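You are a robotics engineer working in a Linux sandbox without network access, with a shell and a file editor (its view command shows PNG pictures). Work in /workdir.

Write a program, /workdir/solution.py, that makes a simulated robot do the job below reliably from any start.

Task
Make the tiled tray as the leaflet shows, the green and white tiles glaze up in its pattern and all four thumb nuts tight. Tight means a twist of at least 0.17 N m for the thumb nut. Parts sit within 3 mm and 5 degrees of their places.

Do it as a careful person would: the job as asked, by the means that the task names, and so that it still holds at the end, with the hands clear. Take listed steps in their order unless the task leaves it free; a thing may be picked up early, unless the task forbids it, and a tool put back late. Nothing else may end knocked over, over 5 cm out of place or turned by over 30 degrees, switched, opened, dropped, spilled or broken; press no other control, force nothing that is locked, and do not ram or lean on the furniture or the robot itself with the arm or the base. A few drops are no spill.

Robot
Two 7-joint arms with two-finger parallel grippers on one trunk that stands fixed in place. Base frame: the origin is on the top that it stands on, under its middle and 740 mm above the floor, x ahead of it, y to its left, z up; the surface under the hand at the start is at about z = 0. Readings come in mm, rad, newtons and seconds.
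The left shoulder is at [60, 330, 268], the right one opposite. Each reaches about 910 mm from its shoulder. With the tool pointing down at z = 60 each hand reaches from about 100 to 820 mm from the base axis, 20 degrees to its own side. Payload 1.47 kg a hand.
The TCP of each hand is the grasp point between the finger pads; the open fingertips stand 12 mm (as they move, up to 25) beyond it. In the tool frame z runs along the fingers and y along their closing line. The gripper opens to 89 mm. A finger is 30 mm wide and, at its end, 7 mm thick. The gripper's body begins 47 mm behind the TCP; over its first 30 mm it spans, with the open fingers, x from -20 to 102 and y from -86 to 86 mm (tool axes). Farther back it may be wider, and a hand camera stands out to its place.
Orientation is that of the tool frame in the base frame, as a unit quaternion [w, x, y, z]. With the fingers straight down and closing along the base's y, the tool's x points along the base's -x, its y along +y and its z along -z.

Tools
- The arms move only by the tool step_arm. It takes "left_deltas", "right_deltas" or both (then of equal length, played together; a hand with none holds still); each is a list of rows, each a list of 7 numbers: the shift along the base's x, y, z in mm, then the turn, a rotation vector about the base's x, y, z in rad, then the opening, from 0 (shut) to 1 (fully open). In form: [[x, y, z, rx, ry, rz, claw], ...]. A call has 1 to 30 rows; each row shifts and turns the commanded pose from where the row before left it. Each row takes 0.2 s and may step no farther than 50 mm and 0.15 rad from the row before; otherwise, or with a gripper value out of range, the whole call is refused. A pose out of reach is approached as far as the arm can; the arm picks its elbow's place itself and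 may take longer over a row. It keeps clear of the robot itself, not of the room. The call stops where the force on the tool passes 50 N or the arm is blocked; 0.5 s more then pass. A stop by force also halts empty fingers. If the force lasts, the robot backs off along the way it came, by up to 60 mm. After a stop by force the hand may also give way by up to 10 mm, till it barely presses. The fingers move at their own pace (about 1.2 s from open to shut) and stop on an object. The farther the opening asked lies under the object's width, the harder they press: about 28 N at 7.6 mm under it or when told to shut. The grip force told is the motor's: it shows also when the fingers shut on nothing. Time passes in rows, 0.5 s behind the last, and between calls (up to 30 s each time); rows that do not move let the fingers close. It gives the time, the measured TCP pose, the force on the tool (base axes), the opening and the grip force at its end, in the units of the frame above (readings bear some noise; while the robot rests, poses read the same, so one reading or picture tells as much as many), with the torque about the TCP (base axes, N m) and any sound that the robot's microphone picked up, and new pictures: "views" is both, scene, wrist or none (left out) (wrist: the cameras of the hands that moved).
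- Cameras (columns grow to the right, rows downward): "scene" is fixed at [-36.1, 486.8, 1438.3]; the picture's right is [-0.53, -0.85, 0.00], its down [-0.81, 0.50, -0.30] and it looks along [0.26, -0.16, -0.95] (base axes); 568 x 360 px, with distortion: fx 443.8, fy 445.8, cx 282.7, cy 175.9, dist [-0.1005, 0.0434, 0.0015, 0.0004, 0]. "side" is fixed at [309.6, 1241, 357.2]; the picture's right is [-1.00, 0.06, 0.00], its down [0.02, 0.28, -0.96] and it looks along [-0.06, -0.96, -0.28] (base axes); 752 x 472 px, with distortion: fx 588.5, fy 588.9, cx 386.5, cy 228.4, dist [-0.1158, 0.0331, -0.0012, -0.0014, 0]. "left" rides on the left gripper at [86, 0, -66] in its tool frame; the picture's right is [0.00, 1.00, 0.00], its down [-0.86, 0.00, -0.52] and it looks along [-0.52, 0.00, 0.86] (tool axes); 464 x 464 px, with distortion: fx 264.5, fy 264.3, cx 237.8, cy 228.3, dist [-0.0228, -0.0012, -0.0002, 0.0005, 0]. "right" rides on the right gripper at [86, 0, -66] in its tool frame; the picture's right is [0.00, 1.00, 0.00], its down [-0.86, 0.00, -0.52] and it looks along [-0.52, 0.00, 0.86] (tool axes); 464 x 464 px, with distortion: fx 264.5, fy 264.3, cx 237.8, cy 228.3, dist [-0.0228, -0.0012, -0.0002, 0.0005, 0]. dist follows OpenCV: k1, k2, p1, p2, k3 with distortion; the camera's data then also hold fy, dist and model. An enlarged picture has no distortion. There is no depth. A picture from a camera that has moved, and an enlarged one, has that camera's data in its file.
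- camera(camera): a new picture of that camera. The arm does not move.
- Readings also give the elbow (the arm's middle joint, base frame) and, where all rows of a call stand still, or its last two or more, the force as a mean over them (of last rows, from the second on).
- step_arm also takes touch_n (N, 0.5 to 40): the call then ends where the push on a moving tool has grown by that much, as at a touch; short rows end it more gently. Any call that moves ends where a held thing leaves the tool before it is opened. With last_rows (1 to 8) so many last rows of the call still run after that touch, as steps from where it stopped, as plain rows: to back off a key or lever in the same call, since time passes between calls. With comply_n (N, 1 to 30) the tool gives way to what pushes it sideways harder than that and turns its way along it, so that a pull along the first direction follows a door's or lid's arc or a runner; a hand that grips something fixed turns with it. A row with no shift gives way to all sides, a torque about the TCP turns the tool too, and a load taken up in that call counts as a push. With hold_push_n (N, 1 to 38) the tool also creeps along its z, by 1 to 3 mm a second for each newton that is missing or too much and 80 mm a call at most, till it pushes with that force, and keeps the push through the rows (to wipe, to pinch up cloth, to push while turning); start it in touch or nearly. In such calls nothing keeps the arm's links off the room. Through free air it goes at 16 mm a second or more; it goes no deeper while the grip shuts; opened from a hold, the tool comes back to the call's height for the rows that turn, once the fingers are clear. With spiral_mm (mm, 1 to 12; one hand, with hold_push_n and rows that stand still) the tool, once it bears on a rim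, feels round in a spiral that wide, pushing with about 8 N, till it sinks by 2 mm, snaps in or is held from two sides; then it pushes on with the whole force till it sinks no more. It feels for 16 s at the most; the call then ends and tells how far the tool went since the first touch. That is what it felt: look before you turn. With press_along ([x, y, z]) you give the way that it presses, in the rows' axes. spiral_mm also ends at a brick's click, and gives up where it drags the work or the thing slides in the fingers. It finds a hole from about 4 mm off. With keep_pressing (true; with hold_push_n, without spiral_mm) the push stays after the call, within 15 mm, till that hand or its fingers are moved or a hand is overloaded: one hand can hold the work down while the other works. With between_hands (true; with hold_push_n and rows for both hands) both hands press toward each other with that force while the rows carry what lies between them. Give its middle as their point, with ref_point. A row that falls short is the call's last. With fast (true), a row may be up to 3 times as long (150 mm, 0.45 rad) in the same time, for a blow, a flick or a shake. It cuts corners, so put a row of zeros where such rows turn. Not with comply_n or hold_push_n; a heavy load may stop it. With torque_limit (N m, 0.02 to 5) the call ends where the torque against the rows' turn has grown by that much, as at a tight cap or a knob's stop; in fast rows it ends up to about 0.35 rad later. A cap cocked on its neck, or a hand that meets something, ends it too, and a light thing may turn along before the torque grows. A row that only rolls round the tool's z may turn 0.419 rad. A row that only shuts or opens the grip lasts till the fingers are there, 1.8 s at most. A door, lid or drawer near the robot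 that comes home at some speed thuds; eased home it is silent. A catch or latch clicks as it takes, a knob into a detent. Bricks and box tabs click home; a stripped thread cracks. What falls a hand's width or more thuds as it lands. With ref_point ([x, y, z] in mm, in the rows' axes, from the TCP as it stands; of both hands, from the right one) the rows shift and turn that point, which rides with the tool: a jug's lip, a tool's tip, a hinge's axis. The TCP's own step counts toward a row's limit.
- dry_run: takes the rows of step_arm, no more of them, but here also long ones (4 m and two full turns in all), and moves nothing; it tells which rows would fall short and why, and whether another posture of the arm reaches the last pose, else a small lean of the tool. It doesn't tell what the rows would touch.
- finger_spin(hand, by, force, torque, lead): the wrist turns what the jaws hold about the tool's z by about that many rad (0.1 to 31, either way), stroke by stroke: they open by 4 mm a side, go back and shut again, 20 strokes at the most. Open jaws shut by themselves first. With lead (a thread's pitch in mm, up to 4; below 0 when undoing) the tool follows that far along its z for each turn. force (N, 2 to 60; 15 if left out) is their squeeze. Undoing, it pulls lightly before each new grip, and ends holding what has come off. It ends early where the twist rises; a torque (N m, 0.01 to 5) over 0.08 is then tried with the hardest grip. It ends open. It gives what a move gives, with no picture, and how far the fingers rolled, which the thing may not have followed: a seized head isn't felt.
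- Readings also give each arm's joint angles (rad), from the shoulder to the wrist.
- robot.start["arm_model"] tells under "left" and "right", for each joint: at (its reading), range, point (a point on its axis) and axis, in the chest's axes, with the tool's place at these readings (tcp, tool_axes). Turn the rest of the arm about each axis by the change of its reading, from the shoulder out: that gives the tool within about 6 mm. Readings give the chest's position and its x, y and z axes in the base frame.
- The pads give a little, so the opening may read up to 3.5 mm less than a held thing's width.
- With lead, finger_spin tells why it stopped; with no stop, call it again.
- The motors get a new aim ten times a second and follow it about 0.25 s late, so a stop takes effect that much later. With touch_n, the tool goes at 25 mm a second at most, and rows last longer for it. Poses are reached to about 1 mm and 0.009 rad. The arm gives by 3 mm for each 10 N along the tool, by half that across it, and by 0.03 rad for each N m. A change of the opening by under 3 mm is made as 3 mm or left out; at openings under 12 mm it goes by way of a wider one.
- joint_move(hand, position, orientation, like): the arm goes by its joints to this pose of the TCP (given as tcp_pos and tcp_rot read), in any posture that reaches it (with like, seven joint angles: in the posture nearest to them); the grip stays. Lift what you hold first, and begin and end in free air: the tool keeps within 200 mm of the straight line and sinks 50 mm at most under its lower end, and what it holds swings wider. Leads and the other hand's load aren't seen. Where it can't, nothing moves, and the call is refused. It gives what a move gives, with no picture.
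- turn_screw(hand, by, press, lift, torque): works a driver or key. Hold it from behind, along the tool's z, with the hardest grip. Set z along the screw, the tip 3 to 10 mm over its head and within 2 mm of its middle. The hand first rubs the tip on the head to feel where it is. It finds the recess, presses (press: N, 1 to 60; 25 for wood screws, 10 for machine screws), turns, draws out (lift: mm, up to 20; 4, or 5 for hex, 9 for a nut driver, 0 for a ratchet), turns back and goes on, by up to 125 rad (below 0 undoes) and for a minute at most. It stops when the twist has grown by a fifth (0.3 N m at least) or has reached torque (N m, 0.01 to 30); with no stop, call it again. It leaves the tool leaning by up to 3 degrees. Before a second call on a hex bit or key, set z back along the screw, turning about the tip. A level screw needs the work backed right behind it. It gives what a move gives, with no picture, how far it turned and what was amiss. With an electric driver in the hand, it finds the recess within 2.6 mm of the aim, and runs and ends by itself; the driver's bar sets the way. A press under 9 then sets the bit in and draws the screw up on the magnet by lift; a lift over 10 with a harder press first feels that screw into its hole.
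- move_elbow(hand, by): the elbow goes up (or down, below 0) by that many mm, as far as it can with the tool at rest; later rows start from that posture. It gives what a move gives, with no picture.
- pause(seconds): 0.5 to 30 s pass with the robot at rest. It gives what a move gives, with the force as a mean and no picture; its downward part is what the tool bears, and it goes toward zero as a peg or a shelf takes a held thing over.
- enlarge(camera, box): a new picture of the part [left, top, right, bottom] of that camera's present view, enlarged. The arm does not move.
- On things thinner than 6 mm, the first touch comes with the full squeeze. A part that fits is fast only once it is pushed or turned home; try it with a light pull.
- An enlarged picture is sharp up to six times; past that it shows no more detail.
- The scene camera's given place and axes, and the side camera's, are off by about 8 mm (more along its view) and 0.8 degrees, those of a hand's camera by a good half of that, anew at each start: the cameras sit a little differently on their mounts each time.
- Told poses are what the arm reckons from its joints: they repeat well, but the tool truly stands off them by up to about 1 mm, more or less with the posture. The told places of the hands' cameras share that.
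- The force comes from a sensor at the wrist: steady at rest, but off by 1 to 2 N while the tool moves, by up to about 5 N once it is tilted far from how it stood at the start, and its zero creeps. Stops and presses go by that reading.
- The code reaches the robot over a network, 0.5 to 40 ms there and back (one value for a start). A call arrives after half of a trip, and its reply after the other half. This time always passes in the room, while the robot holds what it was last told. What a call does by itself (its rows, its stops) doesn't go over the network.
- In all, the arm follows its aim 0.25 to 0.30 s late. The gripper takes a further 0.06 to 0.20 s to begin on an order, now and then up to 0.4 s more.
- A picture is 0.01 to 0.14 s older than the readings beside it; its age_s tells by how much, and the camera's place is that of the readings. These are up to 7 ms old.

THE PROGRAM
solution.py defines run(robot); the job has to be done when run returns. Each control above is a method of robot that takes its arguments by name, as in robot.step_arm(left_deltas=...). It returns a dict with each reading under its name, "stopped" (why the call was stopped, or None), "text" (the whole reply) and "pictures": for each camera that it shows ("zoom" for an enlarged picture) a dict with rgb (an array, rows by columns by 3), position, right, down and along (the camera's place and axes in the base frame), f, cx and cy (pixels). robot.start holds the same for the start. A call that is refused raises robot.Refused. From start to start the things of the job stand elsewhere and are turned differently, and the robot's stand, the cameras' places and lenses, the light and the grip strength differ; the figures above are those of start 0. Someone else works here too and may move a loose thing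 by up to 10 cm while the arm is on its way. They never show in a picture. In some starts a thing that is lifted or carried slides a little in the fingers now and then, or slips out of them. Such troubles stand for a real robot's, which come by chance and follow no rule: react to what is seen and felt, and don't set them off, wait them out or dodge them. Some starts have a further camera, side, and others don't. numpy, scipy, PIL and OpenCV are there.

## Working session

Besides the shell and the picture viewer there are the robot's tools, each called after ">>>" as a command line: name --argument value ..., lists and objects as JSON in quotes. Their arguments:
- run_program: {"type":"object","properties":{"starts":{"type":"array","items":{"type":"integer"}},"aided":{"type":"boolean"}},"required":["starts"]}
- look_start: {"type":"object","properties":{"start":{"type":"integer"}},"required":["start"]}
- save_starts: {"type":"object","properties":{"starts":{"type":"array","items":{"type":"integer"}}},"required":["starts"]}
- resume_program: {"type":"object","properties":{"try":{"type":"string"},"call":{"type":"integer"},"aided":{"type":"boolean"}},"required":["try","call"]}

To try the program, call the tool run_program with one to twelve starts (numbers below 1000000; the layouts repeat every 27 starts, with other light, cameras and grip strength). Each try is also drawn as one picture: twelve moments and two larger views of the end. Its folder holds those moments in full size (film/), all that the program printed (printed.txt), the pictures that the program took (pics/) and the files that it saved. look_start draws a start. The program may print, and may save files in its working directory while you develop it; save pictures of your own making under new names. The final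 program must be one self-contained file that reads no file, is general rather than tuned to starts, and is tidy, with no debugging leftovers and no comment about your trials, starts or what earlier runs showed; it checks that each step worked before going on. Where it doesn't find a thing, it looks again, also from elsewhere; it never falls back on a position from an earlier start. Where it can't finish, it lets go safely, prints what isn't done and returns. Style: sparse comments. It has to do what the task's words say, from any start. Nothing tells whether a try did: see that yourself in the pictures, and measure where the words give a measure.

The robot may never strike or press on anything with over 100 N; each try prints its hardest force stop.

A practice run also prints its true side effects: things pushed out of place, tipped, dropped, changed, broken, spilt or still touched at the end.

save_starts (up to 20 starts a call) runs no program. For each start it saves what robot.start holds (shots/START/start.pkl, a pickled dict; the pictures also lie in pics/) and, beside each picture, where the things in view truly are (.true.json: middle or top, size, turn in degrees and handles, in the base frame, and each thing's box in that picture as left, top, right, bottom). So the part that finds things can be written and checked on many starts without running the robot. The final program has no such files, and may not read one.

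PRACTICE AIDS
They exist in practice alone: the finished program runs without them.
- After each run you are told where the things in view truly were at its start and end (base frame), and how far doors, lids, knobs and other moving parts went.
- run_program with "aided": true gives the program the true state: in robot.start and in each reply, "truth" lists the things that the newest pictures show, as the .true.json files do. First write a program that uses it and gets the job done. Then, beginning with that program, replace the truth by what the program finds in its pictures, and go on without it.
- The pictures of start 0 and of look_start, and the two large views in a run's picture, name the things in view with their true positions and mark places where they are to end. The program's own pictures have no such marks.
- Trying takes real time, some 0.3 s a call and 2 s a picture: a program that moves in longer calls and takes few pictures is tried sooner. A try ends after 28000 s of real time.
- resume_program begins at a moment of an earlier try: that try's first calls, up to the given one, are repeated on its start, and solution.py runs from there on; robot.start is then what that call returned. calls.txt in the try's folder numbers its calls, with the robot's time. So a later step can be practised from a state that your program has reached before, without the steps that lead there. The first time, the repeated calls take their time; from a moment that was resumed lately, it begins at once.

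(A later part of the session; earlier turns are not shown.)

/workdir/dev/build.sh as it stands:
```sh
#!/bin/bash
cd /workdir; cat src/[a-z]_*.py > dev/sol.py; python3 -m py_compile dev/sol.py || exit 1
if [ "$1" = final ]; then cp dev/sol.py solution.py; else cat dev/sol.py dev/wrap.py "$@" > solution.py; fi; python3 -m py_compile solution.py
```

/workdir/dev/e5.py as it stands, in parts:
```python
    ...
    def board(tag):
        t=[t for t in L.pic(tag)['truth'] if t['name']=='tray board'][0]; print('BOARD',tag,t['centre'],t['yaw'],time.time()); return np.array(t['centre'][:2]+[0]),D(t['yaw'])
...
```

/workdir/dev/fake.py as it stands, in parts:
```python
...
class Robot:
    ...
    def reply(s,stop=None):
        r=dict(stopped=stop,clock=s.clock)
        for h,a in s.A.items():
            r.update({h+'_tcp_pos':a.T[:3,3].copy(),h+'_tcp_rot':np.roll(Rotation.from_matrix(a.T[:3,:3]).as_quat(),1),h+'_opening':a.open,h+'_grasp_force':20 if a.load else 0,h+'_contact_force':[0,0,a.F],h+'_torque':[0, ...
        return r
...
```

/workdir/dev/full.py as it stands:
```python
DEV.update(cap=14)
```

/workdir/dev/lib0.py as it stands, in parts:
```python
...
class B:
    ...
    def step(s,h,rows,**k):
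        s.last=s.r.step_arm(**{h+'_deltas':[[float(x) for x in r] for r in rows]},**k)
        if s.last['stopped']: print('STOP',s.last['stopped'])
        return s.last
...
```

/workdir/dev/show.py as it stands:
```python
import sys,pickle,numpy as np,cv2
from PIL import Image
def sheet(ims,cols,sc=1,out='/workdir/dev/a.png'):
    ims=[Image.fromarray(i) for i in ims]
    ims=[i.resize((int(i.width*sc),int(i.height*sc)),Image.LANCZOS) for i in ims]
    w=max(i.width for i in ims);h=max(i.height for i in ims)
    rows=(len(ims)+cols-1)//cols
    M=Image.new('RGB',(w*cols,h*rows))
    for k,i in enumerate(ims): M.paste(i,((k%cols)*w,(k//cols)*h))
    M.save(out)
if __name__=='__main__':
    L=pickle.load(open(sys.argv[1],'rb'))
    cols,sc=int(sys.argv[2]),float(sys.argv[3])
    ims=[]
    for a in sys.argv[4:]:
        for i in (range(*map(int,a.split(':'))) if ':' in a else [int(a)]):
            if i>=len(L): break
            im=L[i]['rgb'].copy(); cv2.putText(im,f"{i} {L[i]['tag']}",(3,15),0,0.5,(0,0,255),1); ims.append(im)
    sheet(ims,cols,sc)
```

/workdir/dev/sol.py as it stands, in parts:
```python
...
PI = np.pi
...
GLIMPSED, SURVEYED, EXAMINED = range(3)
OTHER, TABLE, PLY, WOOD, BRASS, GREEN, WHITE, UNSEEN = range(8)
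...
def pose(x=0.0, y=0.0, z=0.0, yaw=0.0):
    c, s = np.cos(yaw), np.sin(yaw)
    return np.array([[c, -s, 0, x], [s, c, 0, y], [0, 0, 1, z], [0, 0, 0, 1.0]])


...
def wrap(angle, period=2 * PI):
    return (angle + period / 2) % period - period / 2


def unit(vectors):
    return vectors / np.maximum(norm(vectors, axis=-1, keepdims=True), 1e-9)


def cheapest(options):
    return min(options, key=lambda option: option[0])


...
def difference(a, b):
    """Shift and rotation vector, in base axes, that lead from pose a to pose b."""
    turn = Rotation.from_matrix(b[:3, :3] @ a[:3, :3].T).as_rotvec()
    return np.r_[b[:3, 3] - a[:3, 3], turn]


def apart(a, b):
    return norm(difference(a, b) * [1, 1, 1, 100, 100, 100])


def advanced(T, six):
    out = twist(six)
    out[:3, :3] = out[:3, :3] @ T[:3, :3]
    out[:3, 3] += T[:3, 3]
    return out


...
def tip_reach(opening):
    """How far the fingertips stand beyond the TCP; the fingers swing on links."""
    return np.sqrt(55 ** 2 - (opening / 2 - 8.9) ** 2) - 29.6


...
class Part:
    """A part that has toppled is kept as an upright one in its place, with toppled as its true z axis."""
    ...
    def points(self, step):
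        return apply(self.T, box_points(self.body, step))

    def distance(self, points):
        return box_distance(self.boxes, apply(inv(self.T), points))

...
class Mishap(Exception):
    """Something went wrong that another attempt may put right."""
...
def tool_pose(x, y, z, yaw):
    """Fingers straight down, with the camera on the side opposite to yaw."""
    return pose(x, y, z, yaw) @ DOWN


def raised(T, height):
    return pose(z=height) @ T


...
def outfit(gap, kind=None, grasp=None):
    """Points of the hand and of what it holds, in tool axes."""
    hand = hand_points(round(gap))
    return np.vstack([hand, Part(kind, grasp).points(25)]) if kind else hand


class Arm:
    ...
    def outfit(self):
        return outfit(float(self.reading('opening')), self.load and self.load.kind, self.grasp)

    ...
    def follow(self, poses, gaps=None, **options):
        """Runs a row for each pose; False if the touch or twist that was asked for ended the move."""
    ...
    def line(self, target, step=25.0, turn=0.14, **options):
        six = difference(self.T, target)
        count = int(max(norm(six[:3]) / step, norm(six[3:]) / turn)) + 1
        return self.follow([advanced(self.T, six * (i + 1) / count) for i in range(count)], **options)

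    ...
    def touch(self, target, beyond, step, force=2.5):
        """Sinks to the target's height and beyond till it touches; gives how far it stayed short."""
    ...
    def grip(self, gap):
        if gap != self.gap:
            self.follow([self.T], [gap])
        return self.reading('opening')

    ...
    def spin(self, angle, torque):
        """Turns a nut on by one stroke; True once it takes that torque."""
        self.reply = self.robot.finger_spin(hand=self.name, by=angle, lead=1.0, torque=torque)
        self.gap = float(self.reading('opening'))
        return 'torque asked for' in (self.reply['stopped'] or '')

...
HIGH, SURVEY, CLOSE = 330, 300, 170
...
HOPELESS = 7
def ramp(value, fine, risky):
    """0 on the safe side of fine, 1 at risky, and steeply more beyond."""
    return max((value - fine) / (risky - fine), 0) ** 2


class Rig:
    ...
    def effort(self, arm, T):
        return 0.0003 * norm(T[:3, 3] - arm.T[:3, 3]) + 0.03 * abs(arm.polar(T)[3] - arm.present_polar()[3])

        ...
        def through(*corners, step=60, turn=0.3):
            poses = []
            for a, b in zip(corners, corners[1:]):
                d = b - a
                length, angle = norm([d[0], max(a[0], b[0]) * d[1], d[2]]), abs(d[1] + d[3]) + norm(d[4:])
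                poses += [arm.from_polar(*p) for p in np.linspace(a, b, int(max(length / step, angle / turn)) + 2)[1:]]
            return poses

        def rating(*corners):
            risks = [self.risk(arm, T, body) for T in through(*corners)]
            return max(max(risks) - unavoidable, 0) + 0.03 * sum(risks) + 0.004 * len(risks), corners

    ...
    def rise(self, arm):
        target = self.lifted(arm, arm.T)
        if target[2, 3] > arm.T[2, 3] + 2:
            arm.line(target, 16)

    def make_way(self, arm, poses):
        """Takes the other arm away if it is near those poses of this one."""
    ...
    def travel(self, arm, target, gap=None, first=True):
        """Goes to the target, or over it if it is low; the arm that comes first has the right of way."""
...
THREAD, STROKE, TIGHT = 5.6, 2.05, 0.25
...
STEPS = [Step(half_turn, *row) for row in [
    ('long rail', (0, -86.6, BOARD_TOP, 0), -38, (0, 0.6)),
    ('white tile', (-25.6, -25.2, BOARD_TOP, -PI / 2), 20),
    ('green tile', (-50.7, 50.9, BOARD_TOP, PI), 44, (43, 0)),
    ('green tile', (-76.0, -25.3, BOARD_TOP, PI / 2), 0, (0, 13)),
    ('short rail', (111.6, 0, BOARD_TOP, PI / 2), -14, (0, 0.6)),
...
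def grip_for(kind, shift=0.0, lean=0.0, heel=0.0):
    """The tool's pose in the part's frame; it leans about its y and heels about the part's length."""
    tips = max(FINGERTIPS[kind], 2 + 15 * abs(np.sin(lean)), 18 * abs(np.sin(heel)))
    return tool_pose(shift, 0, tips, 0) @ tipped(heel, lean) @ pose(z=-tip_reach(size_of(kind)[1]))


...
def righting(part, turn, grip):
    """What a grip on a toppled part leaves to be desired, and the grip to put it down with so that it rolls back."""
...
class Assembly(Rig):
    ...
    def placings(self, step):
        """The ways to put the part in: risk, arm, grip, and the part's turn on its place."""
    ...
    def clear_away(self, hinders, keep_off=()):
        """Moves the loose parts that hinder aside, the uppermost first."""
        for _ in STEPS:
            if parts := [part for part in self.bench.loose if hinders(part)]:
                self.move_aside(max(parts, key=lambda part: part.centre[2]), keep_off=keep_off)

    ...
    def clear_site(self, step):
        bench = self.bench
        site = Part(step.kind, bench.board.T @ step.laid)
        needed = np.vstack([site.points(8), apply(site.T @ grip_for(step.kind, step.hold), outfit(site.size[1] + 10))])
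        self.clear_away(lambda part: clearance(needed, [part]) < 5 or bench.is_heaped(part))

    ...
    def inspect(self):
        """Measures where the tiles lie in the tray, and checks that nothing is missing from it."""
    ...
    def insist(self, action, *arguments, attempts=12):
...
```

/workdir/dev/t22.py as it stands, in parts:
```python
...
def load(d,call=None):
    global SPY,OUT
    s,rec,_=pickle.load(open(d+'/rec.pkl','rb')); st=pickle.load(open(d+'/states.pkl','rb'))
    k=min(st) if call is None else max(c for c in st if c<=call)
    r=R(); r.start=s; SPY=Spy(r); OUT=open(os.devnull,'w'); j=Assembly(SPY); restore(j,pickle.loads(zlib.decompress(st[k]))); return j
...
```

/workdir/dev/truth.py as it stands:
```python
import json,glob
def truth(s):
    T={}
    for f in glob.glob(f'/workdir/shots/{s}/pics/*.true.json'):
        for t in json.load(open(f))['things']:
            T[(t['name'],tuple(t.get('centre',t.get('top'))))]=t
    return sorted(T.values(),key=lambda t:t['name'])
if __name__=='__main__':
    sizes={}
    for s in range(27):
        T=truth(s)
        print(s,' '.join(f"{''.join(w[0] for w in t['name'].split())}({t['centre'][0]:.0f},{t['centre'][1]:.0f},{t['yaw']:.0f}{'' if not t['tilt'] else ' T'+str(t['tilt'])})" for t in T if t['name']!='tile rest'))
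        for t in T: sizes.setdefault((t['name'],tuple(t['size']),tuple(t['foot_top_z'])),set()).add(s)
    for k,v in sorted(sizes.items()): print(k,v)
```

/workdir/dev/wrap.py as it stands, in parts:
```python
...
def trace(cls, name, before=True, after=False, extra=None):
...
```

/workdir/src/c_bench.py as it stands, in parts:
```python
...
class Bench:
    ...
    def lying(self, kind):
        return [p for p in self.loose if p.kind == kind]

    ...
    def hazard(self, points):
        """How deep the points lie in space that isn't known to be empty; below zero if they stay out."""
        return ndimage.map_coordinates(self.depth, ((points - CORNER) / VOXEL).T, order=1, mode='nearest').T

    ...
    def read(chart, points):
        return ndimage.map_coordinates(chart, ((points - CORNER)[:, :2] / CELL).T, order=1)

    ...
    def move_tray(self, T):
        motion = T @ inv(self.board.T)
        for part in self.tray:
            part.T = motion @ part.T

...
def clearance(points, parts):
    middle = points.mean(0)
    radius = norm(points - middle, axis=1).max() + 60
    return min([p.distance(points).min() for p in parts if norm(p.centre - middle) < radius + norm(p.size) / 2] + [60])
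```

```bash
cd /workdir && tail -n 45 solution.py | cut -c1-200; cat dev/fake.py | cut -c1-220; cat dev/t22.py
```

```text
import numpy as np
def run(robot):
    r = robot.start
    def go(rows, **k):
        nonlocal r
        r = robot.step_arm(left_deltas=rows, **k); return r
    def turn(a, c, n=1, **k): return go([[0,0,0,0,0,-a/n,c]]*n, **k)
    tz = lambda: round(r['left_torque'][2]*100)
    op = 33/88.8
    turn(-2.05, op, 6); print('open', tz())
    for rep in range(2):
        turn(0, 0); print('grip', r['left_grasp_force'], r['left_opening'], tz(), r['left_contact_force'])
        o = []
        for i in range(24):
            turn(0.05, 0); o.append('%d/%.1f' % (tz(), r['left_opening']))
        print(' '.join(o))
        turn(0, op); turn(-1.2, op, 4)
    for lim in (0.2, 0.22, 0.25, 0.3):
        turn(0, 0); q = r['left_joint angles'][6]; turn(1.2, 0, 30, torque_limit=lim); d = abs(r['left_joint angles'][6] - q)
        print(lim, 'rolled %.2f' % d, tz(), (r['stopped'] or '')[:110])
        turn(0, op); turn(-d, op, 4)
    for k in (dict(torque=0.21), dict(torque=0.23, force=60), dict(torque=0.25, force=60), dict(torque=0.3, force=60)):
        q = r['left_joint angles'][6]; r = robot.finger_spin(hand='left', by=1.2, lead=1.0, **k)
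        print(k, r['fingers rolled'], r['strokes'], r['stopped']); turn(-abs(r['left_joint angles'][6] - q), op, 4)
    turn(1.2, op, 4); turn(0, 0); o = []
    for i in range(24):
        turn(-0.02, 0); o.append('%d' % tz())
    print('undo', ' '.join(o))
import sys,pickle,time,os
os.environ['OMP_NUM_THREADS']=os.environ['OPENBLAS_NUM_THREADS']='1'
sys.path.insert(0,'/workdir'); time.sleep=lambda t:None
import solution as S
from solution import *
from truth import truth
cv2.setNumThreads(1)
COL={PLY:(205,172,105),WOOD:(150,98,58),BRASS:(160,115,30),GREEN:(30,85,28),WHITE:(205,205,205),TABLE:(180,135,135)}
class FArm(Arm):
    T=None
    def __init__(s,r,h): s.T=Arm(r,h).T; super().__init__(r,h)
class Robot:
    class Refused(Exception): pass
    def __init__(s,n,slips=()):
        s.start=pickle.load(open(f'/workdir/shots/{n}/start.pkl','rb')); s.clock=0; s.parts=[]; s.leaf=None; s.slips=set(slips); s.carries=0
        for t in truth(n):
            T=pose(*t['centre'][:2],t['foot_top_z'][0],np.radians(t['yaw']))
            if t['name']=='leaflet': s.leaf=apply(T,[[-210,-96,0],[210,-96,0],[210,45,265],[-210,45,265]])
            elif t['name']!='tile rest': s.parts.append(Part(t['name'].replace('tray ',''),T))
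        s.board=[p for p in s.parts if p.kind=='board'][0]
        b=Bench(); b.chart(View(s.start['pictures']['scene'])); s.top=b.cells[b.top]*[1,1,0]
        s.A={h:FArm(s,h) for h in('left','right')}
        for a in s.A.values(): a.open=88.8; a.F=0
    def reply(s,stop=None):
        r=dict(stopped=stop,clock=s.clock)
        for h,a in s.A.items():
            r.update({h+'_tcp_pos':a.T[:3,3].copy(),h+'_tcp_rot':np.roll(Rotation.from_matrix(a.T[:3,:3]).as_quat(),1),h+'_opening':a.open,h+'_grasp_force':20 if a.load else 0,h+'_contact_force':[0,0,a.F],h+'_torque':[0,
        return r
    def onstud(s,p): return p.material==BRASS and p.T[2,3]<36.5 and min(norm(apply(s.board.T,[u,v,0])[:2]-p.T[:2,3]) for u,v in STUDS)<2
    def floor(s,p): return 35.8 if s.onstud(p) else 10 if s.board.distance(p.centre*[1,1,0])<=0 else 0
    def move_elbow(s,**k): return s.reply()
    def step_arm(s,left_deltas=None,right_deltas=None,touch_n=None,**k):
        a=s.A['left' if left_deltas else 'right']; rows=left_deltas or right_deltas; s.clock+=.5
        for r in rows:
            if len(rows)>30 or norm(r[:3])>50 or norm(r[3:6])>(.419 if norm(r[:2])<.1 else .15) or not 0<=r[6]<=1: raise s.Refused(str(r))
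        for r in rows:
            s.clock+=.2; T=advanced(a.T,r[:6]); g=r[6]*88.8; a.F=0; p=a.load
            tip=apply(T,[0,a.open/2+3,tip_reach(a.open)]); under=[q for q in s.parts if q.distance(tip)<0 and q is not p]
            if touch_n and r[2]<0 and (under or p and (T@a.grasp)[2,3]<s.floor(Part(p.kind,T@a.grasp))): return s.reply("as much as was asked row's line")
            for q in under:
                for o in s.parts if q is s.board else [q]:
                    if o is q or abs(o.T[2,3]-10)<.5: o.T=pose(*r[:2])@o.T
            a.T=T
            if p and (getattr(p,'fix',0) or s.onstud(p)):
                if not getattr(p,'fix',0): p.fix=1; p.T[2,3]=35.7
                p.T[2,3]=max(30,p.T[2,3]+.9*r[5]/6.28); a.F=-3*max((T@a.grasp)[2,3]-p.T[2,3],0)
            elif p: p.T=T@a.grasp
            slip=False
            if p and norm(r[:2])>5: s.carries+=1; slip=s.carries in s.slips
            if p and (g>p.size[1] or slip):
                a.load=None
                if not getattr(p,'fix',0): p.T=pose(*p.T[:2,3],s.floor(p),yaw_of(p.T))
                if slip: a.open=g; return s.reply('left the tool')
            if not a.load:
                was,a.open=a.open,g
                for q in s.parts:
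                    if q is not s.board and g<q.size[1]<was and q.distance(apply(T,[0,0,21]))<0: a.load,a.grasp,a.open=q,inv(T)@q.T,q.size[1]-.4
        return s.reply()
    def finger_spin(s,hand,by,**k):
        a=s.A[hand]; a.load=None; a.open=32; s.clock+=8; p=min((p for p in s.parts if p.material==BRASS),key=lambda p:norm(p.centre-a.T[:3,3]))
        a.T=a.T@pose(yaw=by); p.T[2,3]=max(30,p.T[2,3]-by/6.28); return s.reply('torque asked for' if p.T[2,3]<=30 else None)
    def camera(s,camera):
        pic=dict(s.start['pictures'][camera])
        if camera!='scene':
            a=s.A[camera]; C=a.T@a.mount; pic.update(position=C[:3,3],right=C[:3,0],down=C[:3,1],along=C[:3,2],dist=np.zeros(5)); im=np.full((928,928,3),90,np.uint8)
            def poly(P,c):
                q=(P-C[:3,3])@C[:3,:3]; q=q[q[:,2]>8]
                if len(q)>2: cv2.fillConvexPoly(im,cv2.convexHull(((q[:,:2]/q[:,2:]*[pic['f'],pic['fy']]+[pic['cx'],pic['cy']])*16-4).astype(np.int32)),tuple(map(int,c)),8,3)
            poly(s.top,COL[TABLE])
            for p in sorted(s.parts,key=lambda p:p.T[2,3]+p.size[2]+(p.kind=='short rail')*.5):
                if p.material==BRASS:
                    poly(apply(p.T,np.r_[RING*10.5+[0,0,4.5],RING*10.5+[0,0,15.5]]),COL[BRASS]); poly(apply(p.T,RING*3.1+[0,0,16]),(50,35,10))
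                else:
                    for b in p.body: poly(apply(p.T,box_points([b],1000)),np.array(COL[p.material])*(.45 if p.is_tile else 1))
                    if p.is_tile: poly(apply(p.T,box_points([(-50,-24.5,8,50,24.5,8)],1000)),COL[p.material])
            if s.leaf is not None: poly(s.leaf,COL[WHITE])
            pic['rgb']=cv2.resize(im,(464,464),interpolation=cv2.INTER_AREA)
        return dict(pictures={camera:pic},truth=[dict(name=p.kind,centre=p.centre,yaw=np.degrees(yaw_of(p.T)),tilt=0) for p in s.parts])
if __name__=='__main__':
    n=int(sys.argv[1]); os.makedirs(f'/workdir/runs/f_start{n}',exist_ok=True); os.chdir(f'/workdir/runs/f_start{n}'); S.DEV['steps']=int(os.environ.get('STEPS',0)); print(n,end=' '); S.run(Robot(n,map(int,sys.argv[2:]))
import sys,glob,pickle,zlib,os
src=open('/workdir/dev/sol.py').read()+open('/workdir/dev/wrap.py').read()
exec(src)
class R: Refused=Exception
def load(d,call=None):
    global SPY,OUT
    s,rec,_=pickle.load(open(d+'/rec.pkl','rb')); st=pickle.load(open(d+'/states.pkl','rb'))
    k=min(st) if call is None else max(c for c in st if c<=call)
    r=R(); r.start=s; SPY=Spy(r); OUT=open(os.devnull,'w'); j=Assembly(SPY); restore(j,pickle.loads(zlib.decompress(st[k]))); return j
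if __name__=='__main__':
    done=set()
    for d in sorted(glob.glob('/workdir/runs/0[12][12567]_*'),reverse=True):
        L=int(d.split('start')[1])%27
        if L in done or not os.path.exists(d+'/states.pkl'): continue
        try: j=load(d)
        except Exception as e: continue
        done.add(L)
        print('%2d'%L,' '.join('%s%.1f'%(w[1].name[0],w[0]) if w[0]>.25 else w[1].name[0]+'   ' for w in (cheapest(j.placings(s)) for s in STEPS)))
```

```bash
cd /workdir && cat > dev/t23.py <<'E'
import sys,pickle
for run in sys.argv[1:]:
    s,rec,_=pickle.load(open(f'/workdir/runs/{run.replace("_","_start")}/rec.pkl','rb'))
    n=0
    for i,(name,k,r) in enumerate(rec):
        if name=='finger_spin':
            n+=1
            if n<10: print(run,i+1,k['hand'][0],'%.0f'%r['clock'],r['fingers rolled'],r['strokes'],(r['stopped'] or '')[:150])
E
python3 dev/t23.py 022_41 022_27; ls runs | tail -5; ls -d runs/02[3-9]* | while read d; do echo $d; cut -c1-420 $d/printed.txt; done
```

```text
022_41 462 l 797 2.059 2 
022_41 464 l 807 2.059 2 
022_41 466 l 817 2.059 2 
022_41 468 l 827 2.059 2 
022_41 470 l 837 2.059 2 
022_41 472 l 846 2.059 2 
022_41 474 l 858 2.059 2 
022_41 476 l 870 2.059 2 
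022_41 478 l 882 2.059 2 
022_27 441 l 798 2.059 2 
022_27 443 l 808 2.059 2 
022_27 445 l 817 2.059 2 
022_27 447 l 827 2.059 2 
022_27 449 l 837 2.059 2 
022_27 451 l 847 2.059 2 
022_27 453 l 861 0.017 2 the twist at the wrist rose to the torque asked for
022_27 494 l 967 2.059 2 
022_27 496 l 977 2.059 2 
023_start41
f_start0
f_start13
f_start3
f_start4
runs/023_start41
open 0
grip 19.8 21.3 2 [0.0, 1.3, 0.2]
15/21.3 18/21.7 15/21.7 13/22.0 13/22.0 12/22.0 10/22.0 7/22.0 6/21.7 6/21.7 11/21.3 19/21.3 21/21.7 13/21.7 13/22.0 16/22.0 11/22.0 9/22.0 7/22.0 6/21.7 5/21.7 13/21.3 18/21.7 20/21.7
grip 20.1 21.7 -1 [-1.3, 1.4, 0.3]
9/21.3 16/21.3 15/21.7 17/21.7 15/22.0 12/22.0 13/22.0 5/22.0 6/22.0 4/21.7 4/21.7 14/21.3 14/21.7 18/21.7 16/21.7 14/22.0 13/22.0 11/22.0 9/22.0 5/21.7 2/21.7 8/21.7 12/21.3 21/21.7
0.2 rolled 0.13 -6 stopped in row 5 (left hand): the torque grew by the amount asked; the commanded pose is now the measured one
0.22 rolled 0.12 -6 stopped in row 4 (left hand): the torque grew by the amount asked; the commanded pose is now the measured one
0.25 rolled 1.06 16 
0.3 rolled 1.05 7 
{'torque': 0.21} 1.204 2 None
{'torque': 0.23, 'force': 60} 1.204 2 None
{'torque': 0.25, 'force': 60} 1.204 2 None
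{'torque': 0.3, 'force': 60} 1.204 2 None
undo -14 -16 -9 -19 -16 -14 -14 -12 -10 -9 -11 -2 -9 -7 -6 -5 -4 -8 -9 -13 -5 -18 -21 -11
```

```bash
cd /workdir && cat > dev/t23.py <<'E'
import sys,pickle,glob
for d in sorted(glob.glob(f'/workdir/runs/{sys.argv[1]}_*')):
    s,rec,_=pickle.load(open(d+'/rec.pkl','rb'))
    o=''.join(str(r['strokes'])+('! ' if r['stopped'] else '') for name,k,r in rec if name=='finger_spin')
    print(d[-2:],o[:60],'grip',max(max(r['left_grasp_force'],r['right_grasp_force']) for n,k,r in rec if n=='step_arm' and not isinstance(r,str)))
print([r['text'][-260:] for name,k,r in rec if name=='finger_spin'][0])
E
python3 dev/t23.py 022
```

```text
27 2222222! 222223! 222223! 22222232!  grip 27.7
29 22222232! 222222333332! 2222242! 222222222332!  grip 26.8
32  grip 26.4
35 2222222! 32323242! 2222223332! 22222222!  grip 27.5
36 2222222! 222222322! 222223! 2222223!  grip 27.8
38 2222222! 2222223! 222223! 222223!  grip 28.1
41 222222222233332222222222222! 2222223222222322233222322232222 grip 19.9
42 222224! 2222222! 2222222! 22222222!  grip 27.0
45 2222222! 222223! 222223! 222223!  grip 27.2
50 2222222! 2222222! 2222223222! 2222243223432!  grip 28.4
51 222222222! 222223! 22222232! 22222242!  grip 28.7
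53 222224! 222224! 2222222! 222224!  grip 28.3
right_grasp_force: 0.1
right_joint angles: [0.895, 0.522, 0.112, 1.84, -0.079, 0.787, 0.396]
right_elbow: [175.1, -177.0, 495.9]
chest position: [0.0, -0.1, 268.0]
chest axes: [[1.0, 0.0, 0.0], [0.0, 1.0, 0.0], [0.0, 0.0, 1.0]]
fingers rolled: 2.059
strokes: 2
```

```bash
cd /workdir/dev && python3 -c "
from truth import truth
import numpy as np
for n in (5,9):
  for t in truth(n): print(n,t['name'],np.round(t['centre']),round(t['yaw']),t.get('size'),t['foot_top_z']) if 'nut' not in t['name'] else None
"; cat tv.py | head -30 | cut -c1-200
```

```text
5 green tile [108. 520.  17.] 27 [100.0, 49.0, 9.0] [12.0, 21.0]
5 green tile [ 70. 593.  17.] 27 [100.0, 49.0, 9.0] [12.0, 21.0]
5 green tile [321. 539.  17.] -12 [100.0, 49.0, 9.0] [12.0, 21.0]
5 green tile [356. 699.  17.] -12 [100.0, 49.0, 9.0] [12.0, 21.0]
5 leaflet [563. 243. 133.] -88 [420.0, 193.0, 265.0] [0.0, 265.0]
5 long rail [ 85. 187.  10.] -178 [240.0, 18.0, 20.0] [0.0, 20.0]
5 long rail [ 437. -157.   10.] -100 [240.0, 18.0, 20.0] [0.0, 20.0]
5 short rail [ 192. -101.   10.] 78 [190.0, 18.0, 20.0] [0.0, 20.0]
5 short rail [99. 39. 10.] 93 [190.0, 18.0, 20.0] [0.0, 20.0]
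5 tray board [253. 343.  19.] 10 [240.0, 190.0, 37.0] [0.0, 37.0]
5 white tile [339. 619.  17.] -12 [100.0, 49.0, 9.0] [12.0, 21.0]
5 white tile [ 33. 666.  17.] 27 [100.0, 49.0, 9.0] [12.0, 21.0]
9 green tile [ 210. -103.   17.] 108 [100.0, 49.0, 9.0] [12.0, 21.0]
9 green tile [ 132. -128.   17.] 108 [100.0, 49.0, 9.0] [12.0, 21.0]
9 green tile [360.  92.  17.] 112 [100.0, 49.0, 9.0] [12.0, 21.0]
9 green tile [208.  29.  17.] 112 [100.0, 49.0, 9.0] [12.0, 21.0]
9 leaflet [421. 314. 133.] -12 [420.0, 193.0, 265.0] [0.0, 265.0]
9 long rail [ 743. -115.   10.] -1 [240.0, 18.0, 20.0] [0.0, 20.0]
9 long rail [778. -55.  10.] 169 [240.0, 18.0, 20.0] [0.0, 20.0]
9 short rail [ 684. -244.   10.] -146 [190.0, 18.0, 20.0] [0.0, 20.0]
9 short rail [845.  33.  10.] -172 [190.0, 18.0, 20.0] [0.0, 20.0]
9 tray board [ 458. -159.   19.] -1 [240.0, 190.0, 37.0] [0.0, 37.0]
9 white tile [284.  61.  17.] 112 [100.0, 49.0, 9.0] [12.0, 21.0]
9 white tile [  54. -153.   17.] 108 [100.0, 49.0, 9.0] [12.0, 21.0]
import sys,pickle,time,glob
from sol import *
from show import sheet
np.set_printoptions(precision=2,suppress=True,linewidth=200)
PAL=np.array([[0,0,0],[200,140,150],[240,220,150],[170,100,40],[255,255,0],[0,140,0],[255,255,255],[60,60,160]],np.uint8)
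def draw(v,parts,others=(),sc=2,lab=False,tag=''):
    im=cv2.resize(PAL[v.labels] if lab else v.rgb.clip(0,255).astype(np.uint8),None,fx=sc,fy=sc,interpolation=cv2.INTER_CUBIC)
    for p in parts:
        e=find_edges(v,p,[*parts,*others,*([v.load] if v.load else [])],1.2)
        if not len(e.points): continue
        r=misfit([e]); sl=np.maximum(1.3,.6*v.focal[0]/norm(e.points-v.eye,axis=1))
        for q,f in zip(v.project(e.points),e.found&(abs(r)<sl)):
            cv2.circle(im,tuple(int(a) for a in ((q+.5)*sc*4-2)),5,(0,0,255) if f else (255,0,0),-1,cv2.LINE_AA,2)
    cv2.putText(im,str(tag),(3,18),0,.6,(0,0,255),2)
    return im
def six(T): return np.r_[T[:3,3],np.degrees(Rotation.from_matrix(T[:3,:3]).as_euler('xyz'))]
@lru_cache(2)
def load(run): return pickle.load(open(f'/workdir/runs/{run.replace("_","_start")}/rec.pkl','rb'))
def snap(run,i):
    _,rec,snaps=load(run); i=min(snaps,key=lambda k:abs(k-i-.1)); s=snaps[i]; r=rec[i-1][2]
    v=View(r['pictures'][s['name']],s['error'],s['table']); v.tool=v.told@inv(s['mount']); v.hide_fingers(s['opening'],1.5)
    v.load=s['load'] and Part(*s['load']); v.truth=r.get('truth'); b=Bench(); tray=[Part(*p) for p in s['tray']]
    if tray: b.board,b.placed=tray[0],dict(enumerate(tray[1:]))
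    b.loose=[Part(*p) for p in s['loose'] if p[0]!='rest']
    return v,b
if __name__=='__main__':
    # tv.py cols scale run:i[flags] ...   flags: l labels, n no marks, t track first
    ims=[]
    for a in sys.argv[3:]:
        if ':' in a: run,a=a.split(':')
```

```bash
cd /workdir && ls shots/5 shots/5/pics shots/9/pics; python3 -c "
import pickle,cv2,numpy as np
ims=[]
for n in (5,9):
    s=pickle.load(open(f'shots/{n}/start.pkl','rb')); im=np.array(s['pictures']['scene']['rgb'])[20:330,150:530]; ims.append(cv2.resize(im,None,fx=1.8,fy=1.8,interpolation=cv2.INTER_CUBIC))
cv2.imwrite('dev/a.png',np.hstack(ims)[...,::-1])"
```

```text
shots/5:
pics
start.pkl

shots/5/pics:
000_left.json
000_left.png
000_left.true.json
000_right.json
000_right.png
000_right.true.json
000_scene.json
000_scene.png
000_scene.true.json
000_side.json
000_side.png
000_side.true.json

shots/9/pics:
000_left.json
000_left.png
000_left.true.json
000_right.json
000_right.png
000_right.true.json
000_scene.json
000_scene.png
000_scene.true.json
000_side.json
000_side.png
000_side.true.json
```

View /workdir/dev/a.png

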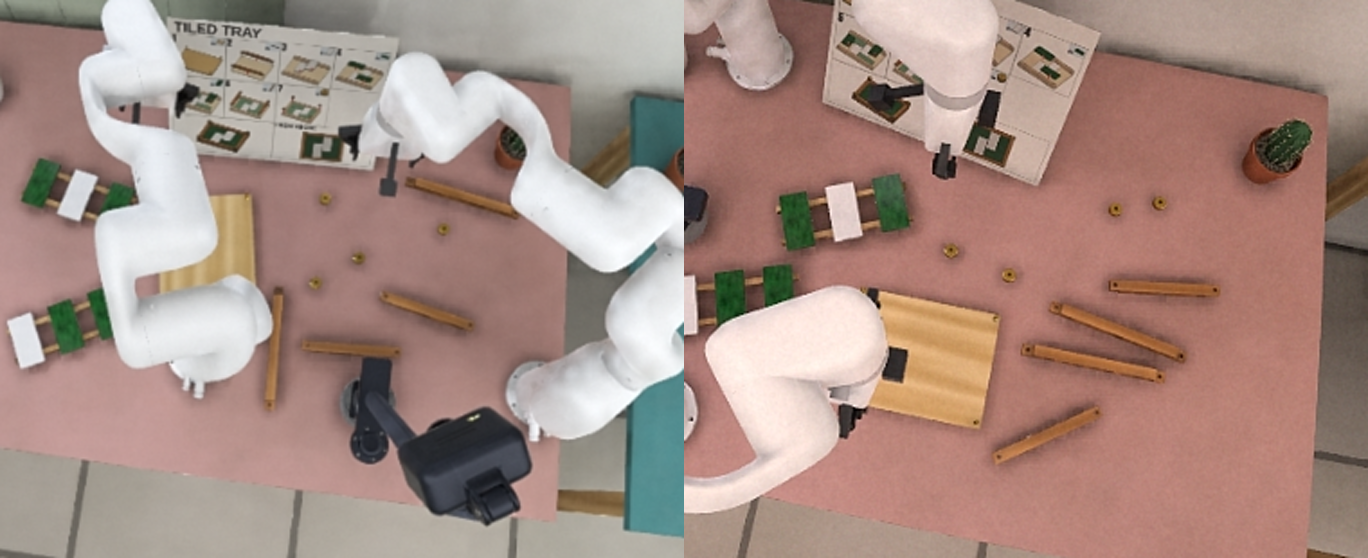

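```bash
cd /workdir && cat > /tmp/e1.py <<'E'
import sys; sys.path.insert(0,'/workdir/dev'); from ed import Ed
Ed('b').r("if 'left the tool' in stop:","if 'left the tool' in stop and self.load:").r('''    def view_of(self''','''    def wring(self, angle, torque):
        """Turns a nut slowly with the hardest grip, which may slip on the knurls; True once it takes that torque."""
        gap, arc = self.gap, [self.T @ pose(yaw=a) for a in np.linspace(0, angle, 30)]
        self.follow(arc, [0] * len(arc), torque_limit=torque)
        felt = 'torque grew' in (self.reply['stopped'] or '')
        self.grip(gap)
        return felt

    def view_of(self''').w()
Ed('c').r("self.board, self.placed, self.loose, self.last_loss = None, {}, [], None","self.board, self.placed, self.loose, self.rests, self.last_loss = None, {}, [], [], None"
).r('''        for part in [*self.parts, *keep_off]:
            bare[bare] = part.distance(self.cells[bare]) > (35 if part.kind == 'board' else 5)''','''        for part in [*self.parts, *self.rests, *keep_off]:
            bare[bare] = part.distance(self.cells[bare]) > (35 if part.kind == 'board' else 5)''').w()
Ed('d').r('''            part.trust = max(part.trust, SURVEYED)''','''            part.trust = max(part.trust, SURVEYED)
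        self.bench.rests = [Part(p.kind, p.T) for p in self.bench.loose if p.is_tile]''').r('''        return through(*cheapest(ways)[1]''','''            for z in (200, HIGH):
                ways.append(rating(start, *[np.r_[p[:2], max(z, p[2]), p[3:]] for p in (start, end)], end))
        return through(*cheapest(ways)[1]''').w()
e=Ed('e')
e.r("THREAD, STROKE, TIGHT = 5.6, 2.05, 0.25","THREAD, STROKE, TIGHT, WELL_TIGHT = 5.6, 2.05, 0.17, 0.25")
e.r("for _ in range(24):\n            if abs(wrap","for count in range(24):\n            if abs(wrap")
e.r("            if arm.spin(STROKE, TIGHT):","""            slipping = count > 7 and count % 2
            if arm.wring(1.2, TIGHT + 0.003 * (23 - count)) if slipping else arm.spin(STROKE, WELL_TIGHT):""")
e.d('drag','''
    def drag(self, part, goal):
        """Slides a tile or rail to the goal by pressing the spread fingertips on it."""
        gap, motion, options = 56, goal @ inv(part.T), []
        for arm, turn in itertools.product(self.arms, (PI / 2, -PI / 2)):
            T = part.T @ tool_pose(0, 0, part.size[2] + tip_reach(gap), turn)
            risk = max(self.risk(arm, T, outfit(gap), self.bench.rails), self.risk(arm, motion @ T, outfit(gap)))
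            options.append((risk + self.effort(arm, T), arm, T))
        _, arm, T = cheapest(options)
        self.travel(arm, T, gap)
        arm.line(raised(T, 6), 16)
        if abs(arm.touch(T, 4, 0.7)) > 3:
            raise Mishap(f'the {part.kind} is not at the height that was expected')
        arm.shift(z=-1.7)
        arm.line(motion @ arm.T, 3, 0.02)
        self.rise(arm)

    def hauling(self, goal):
        """The risk of sliding the tray there by one of its rails, and the arm, the rail and the tool's pose for it."""
        motion, body, options = goal @ inv(self.bench.board.T), outfit(32), []
        for arm, rail, shift, turn in itertools.product(self.arms, self.bench.rails, (-50, 0, 50), (0, PI)):
            T = rail.T @ pose(z=1.5, yaw=turn) @ grip_for('short rail', shift)
            risk = max(self.risk(arm, T, body, self.bench.loose), self.risk(arm, motion @ T, body))
            options.append((risk + self.effort(arm, T) + 0.002 * abs(shift), arm, rail, T))
        return cheapest(options)

    def haul(self, goal):
        bench, (_, arm, rail, T) = self.bench, self.hauling(goal)
        motion = goal @ inv(bench.board.T)
        self.travel(arm, T, 32)
        self.make_way(arm, [motion @ T])
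        arm.line(raised(T, 14), 16)
        if arm.touch(T, 0, 3) > 2.5 or abs(arm.grip(rail.size[1] - 10) - rail.size[1]) > 4:
            raise Mishap("the fingers missed the tray's rail")
        arm.line(motion @ arm.T, 5, 0.02)
        bench.move_tray(goal)
        arm.shift(*2.5 * unit(rail.centre - bench.board.centre)[:2])
        arm.grip(rail.size[1] + 8)
        self.rise(arm)
''')
e.d('position_tray','''
    def position_tray(self, step):
        """Slides the tray to where the hands can work on it, if it lies awkwardly for the step."""
        bench, start = self.bench, self.bench.board.T
        later = [other for other in STEPS if other not in bench.placed and other is not step]

        def sweep(move):
            return [Part('board', advanced(start, move * share)) for share in (0.25, 0.5, 0.75, 1)]

        def in_the_way(move, parts, margin=8):
            return [p for p in parts if clearance(p.points(20), sweep(move)) < margin]

        def awkwardness(T):
            bench.move_tray(T)
            now, *risks = [cheapest(self.placings(other))[0] for other in [step, *later]]
            bench.move_tray(start)
            return 1.2 * now + min(max(risks, default=0) + 0.2 * sum(risks), 1.3)

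        if not bench.rails or cheapest(self.placings(step))[0] < 0.6:
            return
        options = [(awkwardness(start), None)]
        moves = [np.array([x, y, 0, 0, 0, yaw]) for x, y in itertools.product(range(-180, 181, 30), repeat=2)
                 for yaw in (0, -0.4, 0.4)]
        for move in sorted(moves, key=norm)[1:]:
            goal = advanced(start, move)
            trouble = 0.5 + 0.003 * apart(start, goal)
            if trouble < cheapest(options)[0] and not in_the_way(move, bench.rests, 22):
                trouble += ramp(bench.hazard(Part('board', goal).points(20)).max(), -40, -10)
                trouble += sum(0.3 + p.size[0] / 400 for p in in_the_way(move, bench.loose)) + 0.5 * self.hauling(goal)[0]
                if trouble < cheapest(options)[0]:
                    options.append((trouble + awkwardness(goal), move))
        move = cheapest(options)[1]
        if move is not None:
            self.clear_away(lambda part: in_the_way(move, [part]), sweep(move))
            self.haul(advanced(start, move))
            self.inspect()

    def choose_first_side(self):
        """The pattern is the same after a half turn, so the long rail that is easier to place may go first."""
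        first, second = (cheapest(self.placings(step))[0] for step in STEPS[:2])
        if second < first:
            self.bench.move_tray(self.bench.board.T @ pose(yaw=PI))
''')
e.r('''                    if not any('tile' in done.kind for done in self.bench.placed):
                        self.position_tray()
                        self.clear_site(step)
''','''                    self.position_tray(step)
                    self.clear_site(step)
''')
e.r('''        job.insist(job.survey, attempts=4)
''','''        job.insist(job.survey, attempts=4)
        job.choose_first_side()
''')
e.w()
Ed('c').r('''    def known(self, kind):''','''    @property
    def rails(self):
        return [p for p in self.tray if p.material == WOOD]

    def known(self, kind):''').r("frame = [p for p in self.tray if p.material in (PLY, WOOD)]","frame = [self.board, *self.rails]").w()
Ed('/workdir/dev/wrap.py').r("'pick set_aside move_aside drag ","'pick set_aside move_aside drag haul ").r("trace(Arm, 'spin', False, True, hand)","trace(Arm, 'spin', False, True, hand); trace(Arm, 'wring', False, True, hand)"
).r("loose=[pp(p) for p in b.loose], tight","loose=[pp(p) for p in b.loose], rests=[pp(p) for p in b.rests], tight").r("    j.survey = lambda: None\n","    j.survey = j.choose_first_side = lambda: None; b.rests = [Part(*p) for p in s.get('rests', s['loose']) if 'tile' in p[0]]\n").w()
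E
python3 /tmp/e1.py && dev/build.sh dev/full.py && cat > dev/t24.py <<'E'
exec(open('/workdir/dev/t22.py').read().split("if __name__")[0])
done=set(); want=set(map(int,sys.argv[1:]))
for d in sorted(glob.glob('/workdir/runs/0[12][12567]_*'),reverse=True):
    L=int(d.split('start')[1])%27
    if L in done or not os.path.exists(d+'/states.pkl') or want and L not in want: continue
    try: j=load(d)
    except Exception as e: continue
    done.add(L); o=[]; t=time.time(); b=j.bench
    Assembly.choose_first_side(j)
    def haul(g):
        k,a,r,T=j.hauling(g); o.append('[%s%.1f %d,%d,%.1f]'%(a.name[0],k,*difference(b.board.T,g)[[0,1,5]])); b.move_tray(g)
    def clear(h,k=()):
        for p in [p for p in b.loose if h(p)]: o.append('x'+p.kind[0]); b.loose.remove(p)
    j.haul=haul; j.inspect=lambda:0; j.clear_away=clear
    for s in STEPS:
        j.position_tray(s); w=cheapest(j.placings(s)); o.append(w[1].name[0]+('%.1f'%w[0] if w[0]>.4 else ''))
        b.placed[s]=Part(s.kind,b.board.T@s.place)
        if b.lying(s.kind): b.loose.remove(min(b.lying(s.kind),key=lambda p:norm(p.centre-b.board.centre)))
    print('%2d'%L,' '.join(o),'%.0fs'%(time.time()-t),flush=True)
E
python3 dev/t24.py
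```

```text
26 l l r r xt [r0.2 0,-120,-0.0] r l l l l l l l l l 16s
24 l l l r r l l r l l xt [r0.1 0,-60,-0.4] r l r r 21s
23 l l r l [l0.2 30,30,-0.4] l l [l0.1 30,-30,-0.4] l l l l r [l0.2 30,-120,0.4] r r l 45s
18 l [r0.2 30,-30,-0.0] l l r r l l r l l [r0.1 -60,-180,-0.4] r r l r 40s
15 l l l l l r l l l l r l l [r0.2 -30,0,0.4] l 3s
14 l l l l [l0.2 -60,-90,-0.4] l r l l l l r l r l 13s
11 r r r r l l r r r r [l0.1 -30,60,0.4] r l l r 15s
 9 r r r r r r r r r r r r r l 0s
 8 l l l l l l0.4 l l l l l0.7 r r l 17s
 5 l l l [r0.2 29,0,0.0] r [r0.2 0,-30,-0.4] r xt xt xt [r0.2 30,-180,0.4] r l0.4 l l xs [r0.2 -30,-60,-0.0] r r r r l 73s
 2 l l l l [r0.3 -30,-60,0.4] l r l l l l r l [r0.1 0,-30,0.0] r l 23s
 0 l xt [l0.3 30,-60,-0.0] r l l r l l l l l l r l l 12s
 7 l l l l0.5 l [r0.2 120,-29,0.0] l l l l l r l l r 16s
 6 l r r l [r0.1 -60,0,0.0] l l r r r r r r l l 11s
 3 l l l l [l0.2 -59,0,-0.4] l [l0.2 30,30,-0.4] l l [l0.1 0,0,-0.4] l l l xt [l0.2 29,-150,-0.4] r l l r 47s
22 l r r l [r0.2 -60,0,-0.4] r l l r r l l l l l 15s
20 l l l l [r0.2 -30,-60,0.0] l r l l l l l r l l 26s
19 l l l [l0.2 -60,-29,-0.0] r r l l r r l r l l r 8s
12 l l r r [r0.1 -60,-60,-0.0] r l r r l r l l r l 12s
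10 l [r0.2 0,-30,0.4] l l xt [r0.2 0,-180,-0.4] l l r r l l r r l l r 40s
17 l l l l r l l l l l xt [r0.1 0,-89,-0.0] r r l l 29s
16 l r r r xt xt [r0.2 30,-90,0.0] l l r r r r l l l r 31s
13 l r r r l r r [r0.2 -30,30,-0.4] r r l r r l l 28s
Still running in the background as job /tmp/bash_jobs.1000/255b72ff119a (pid 7979).
```

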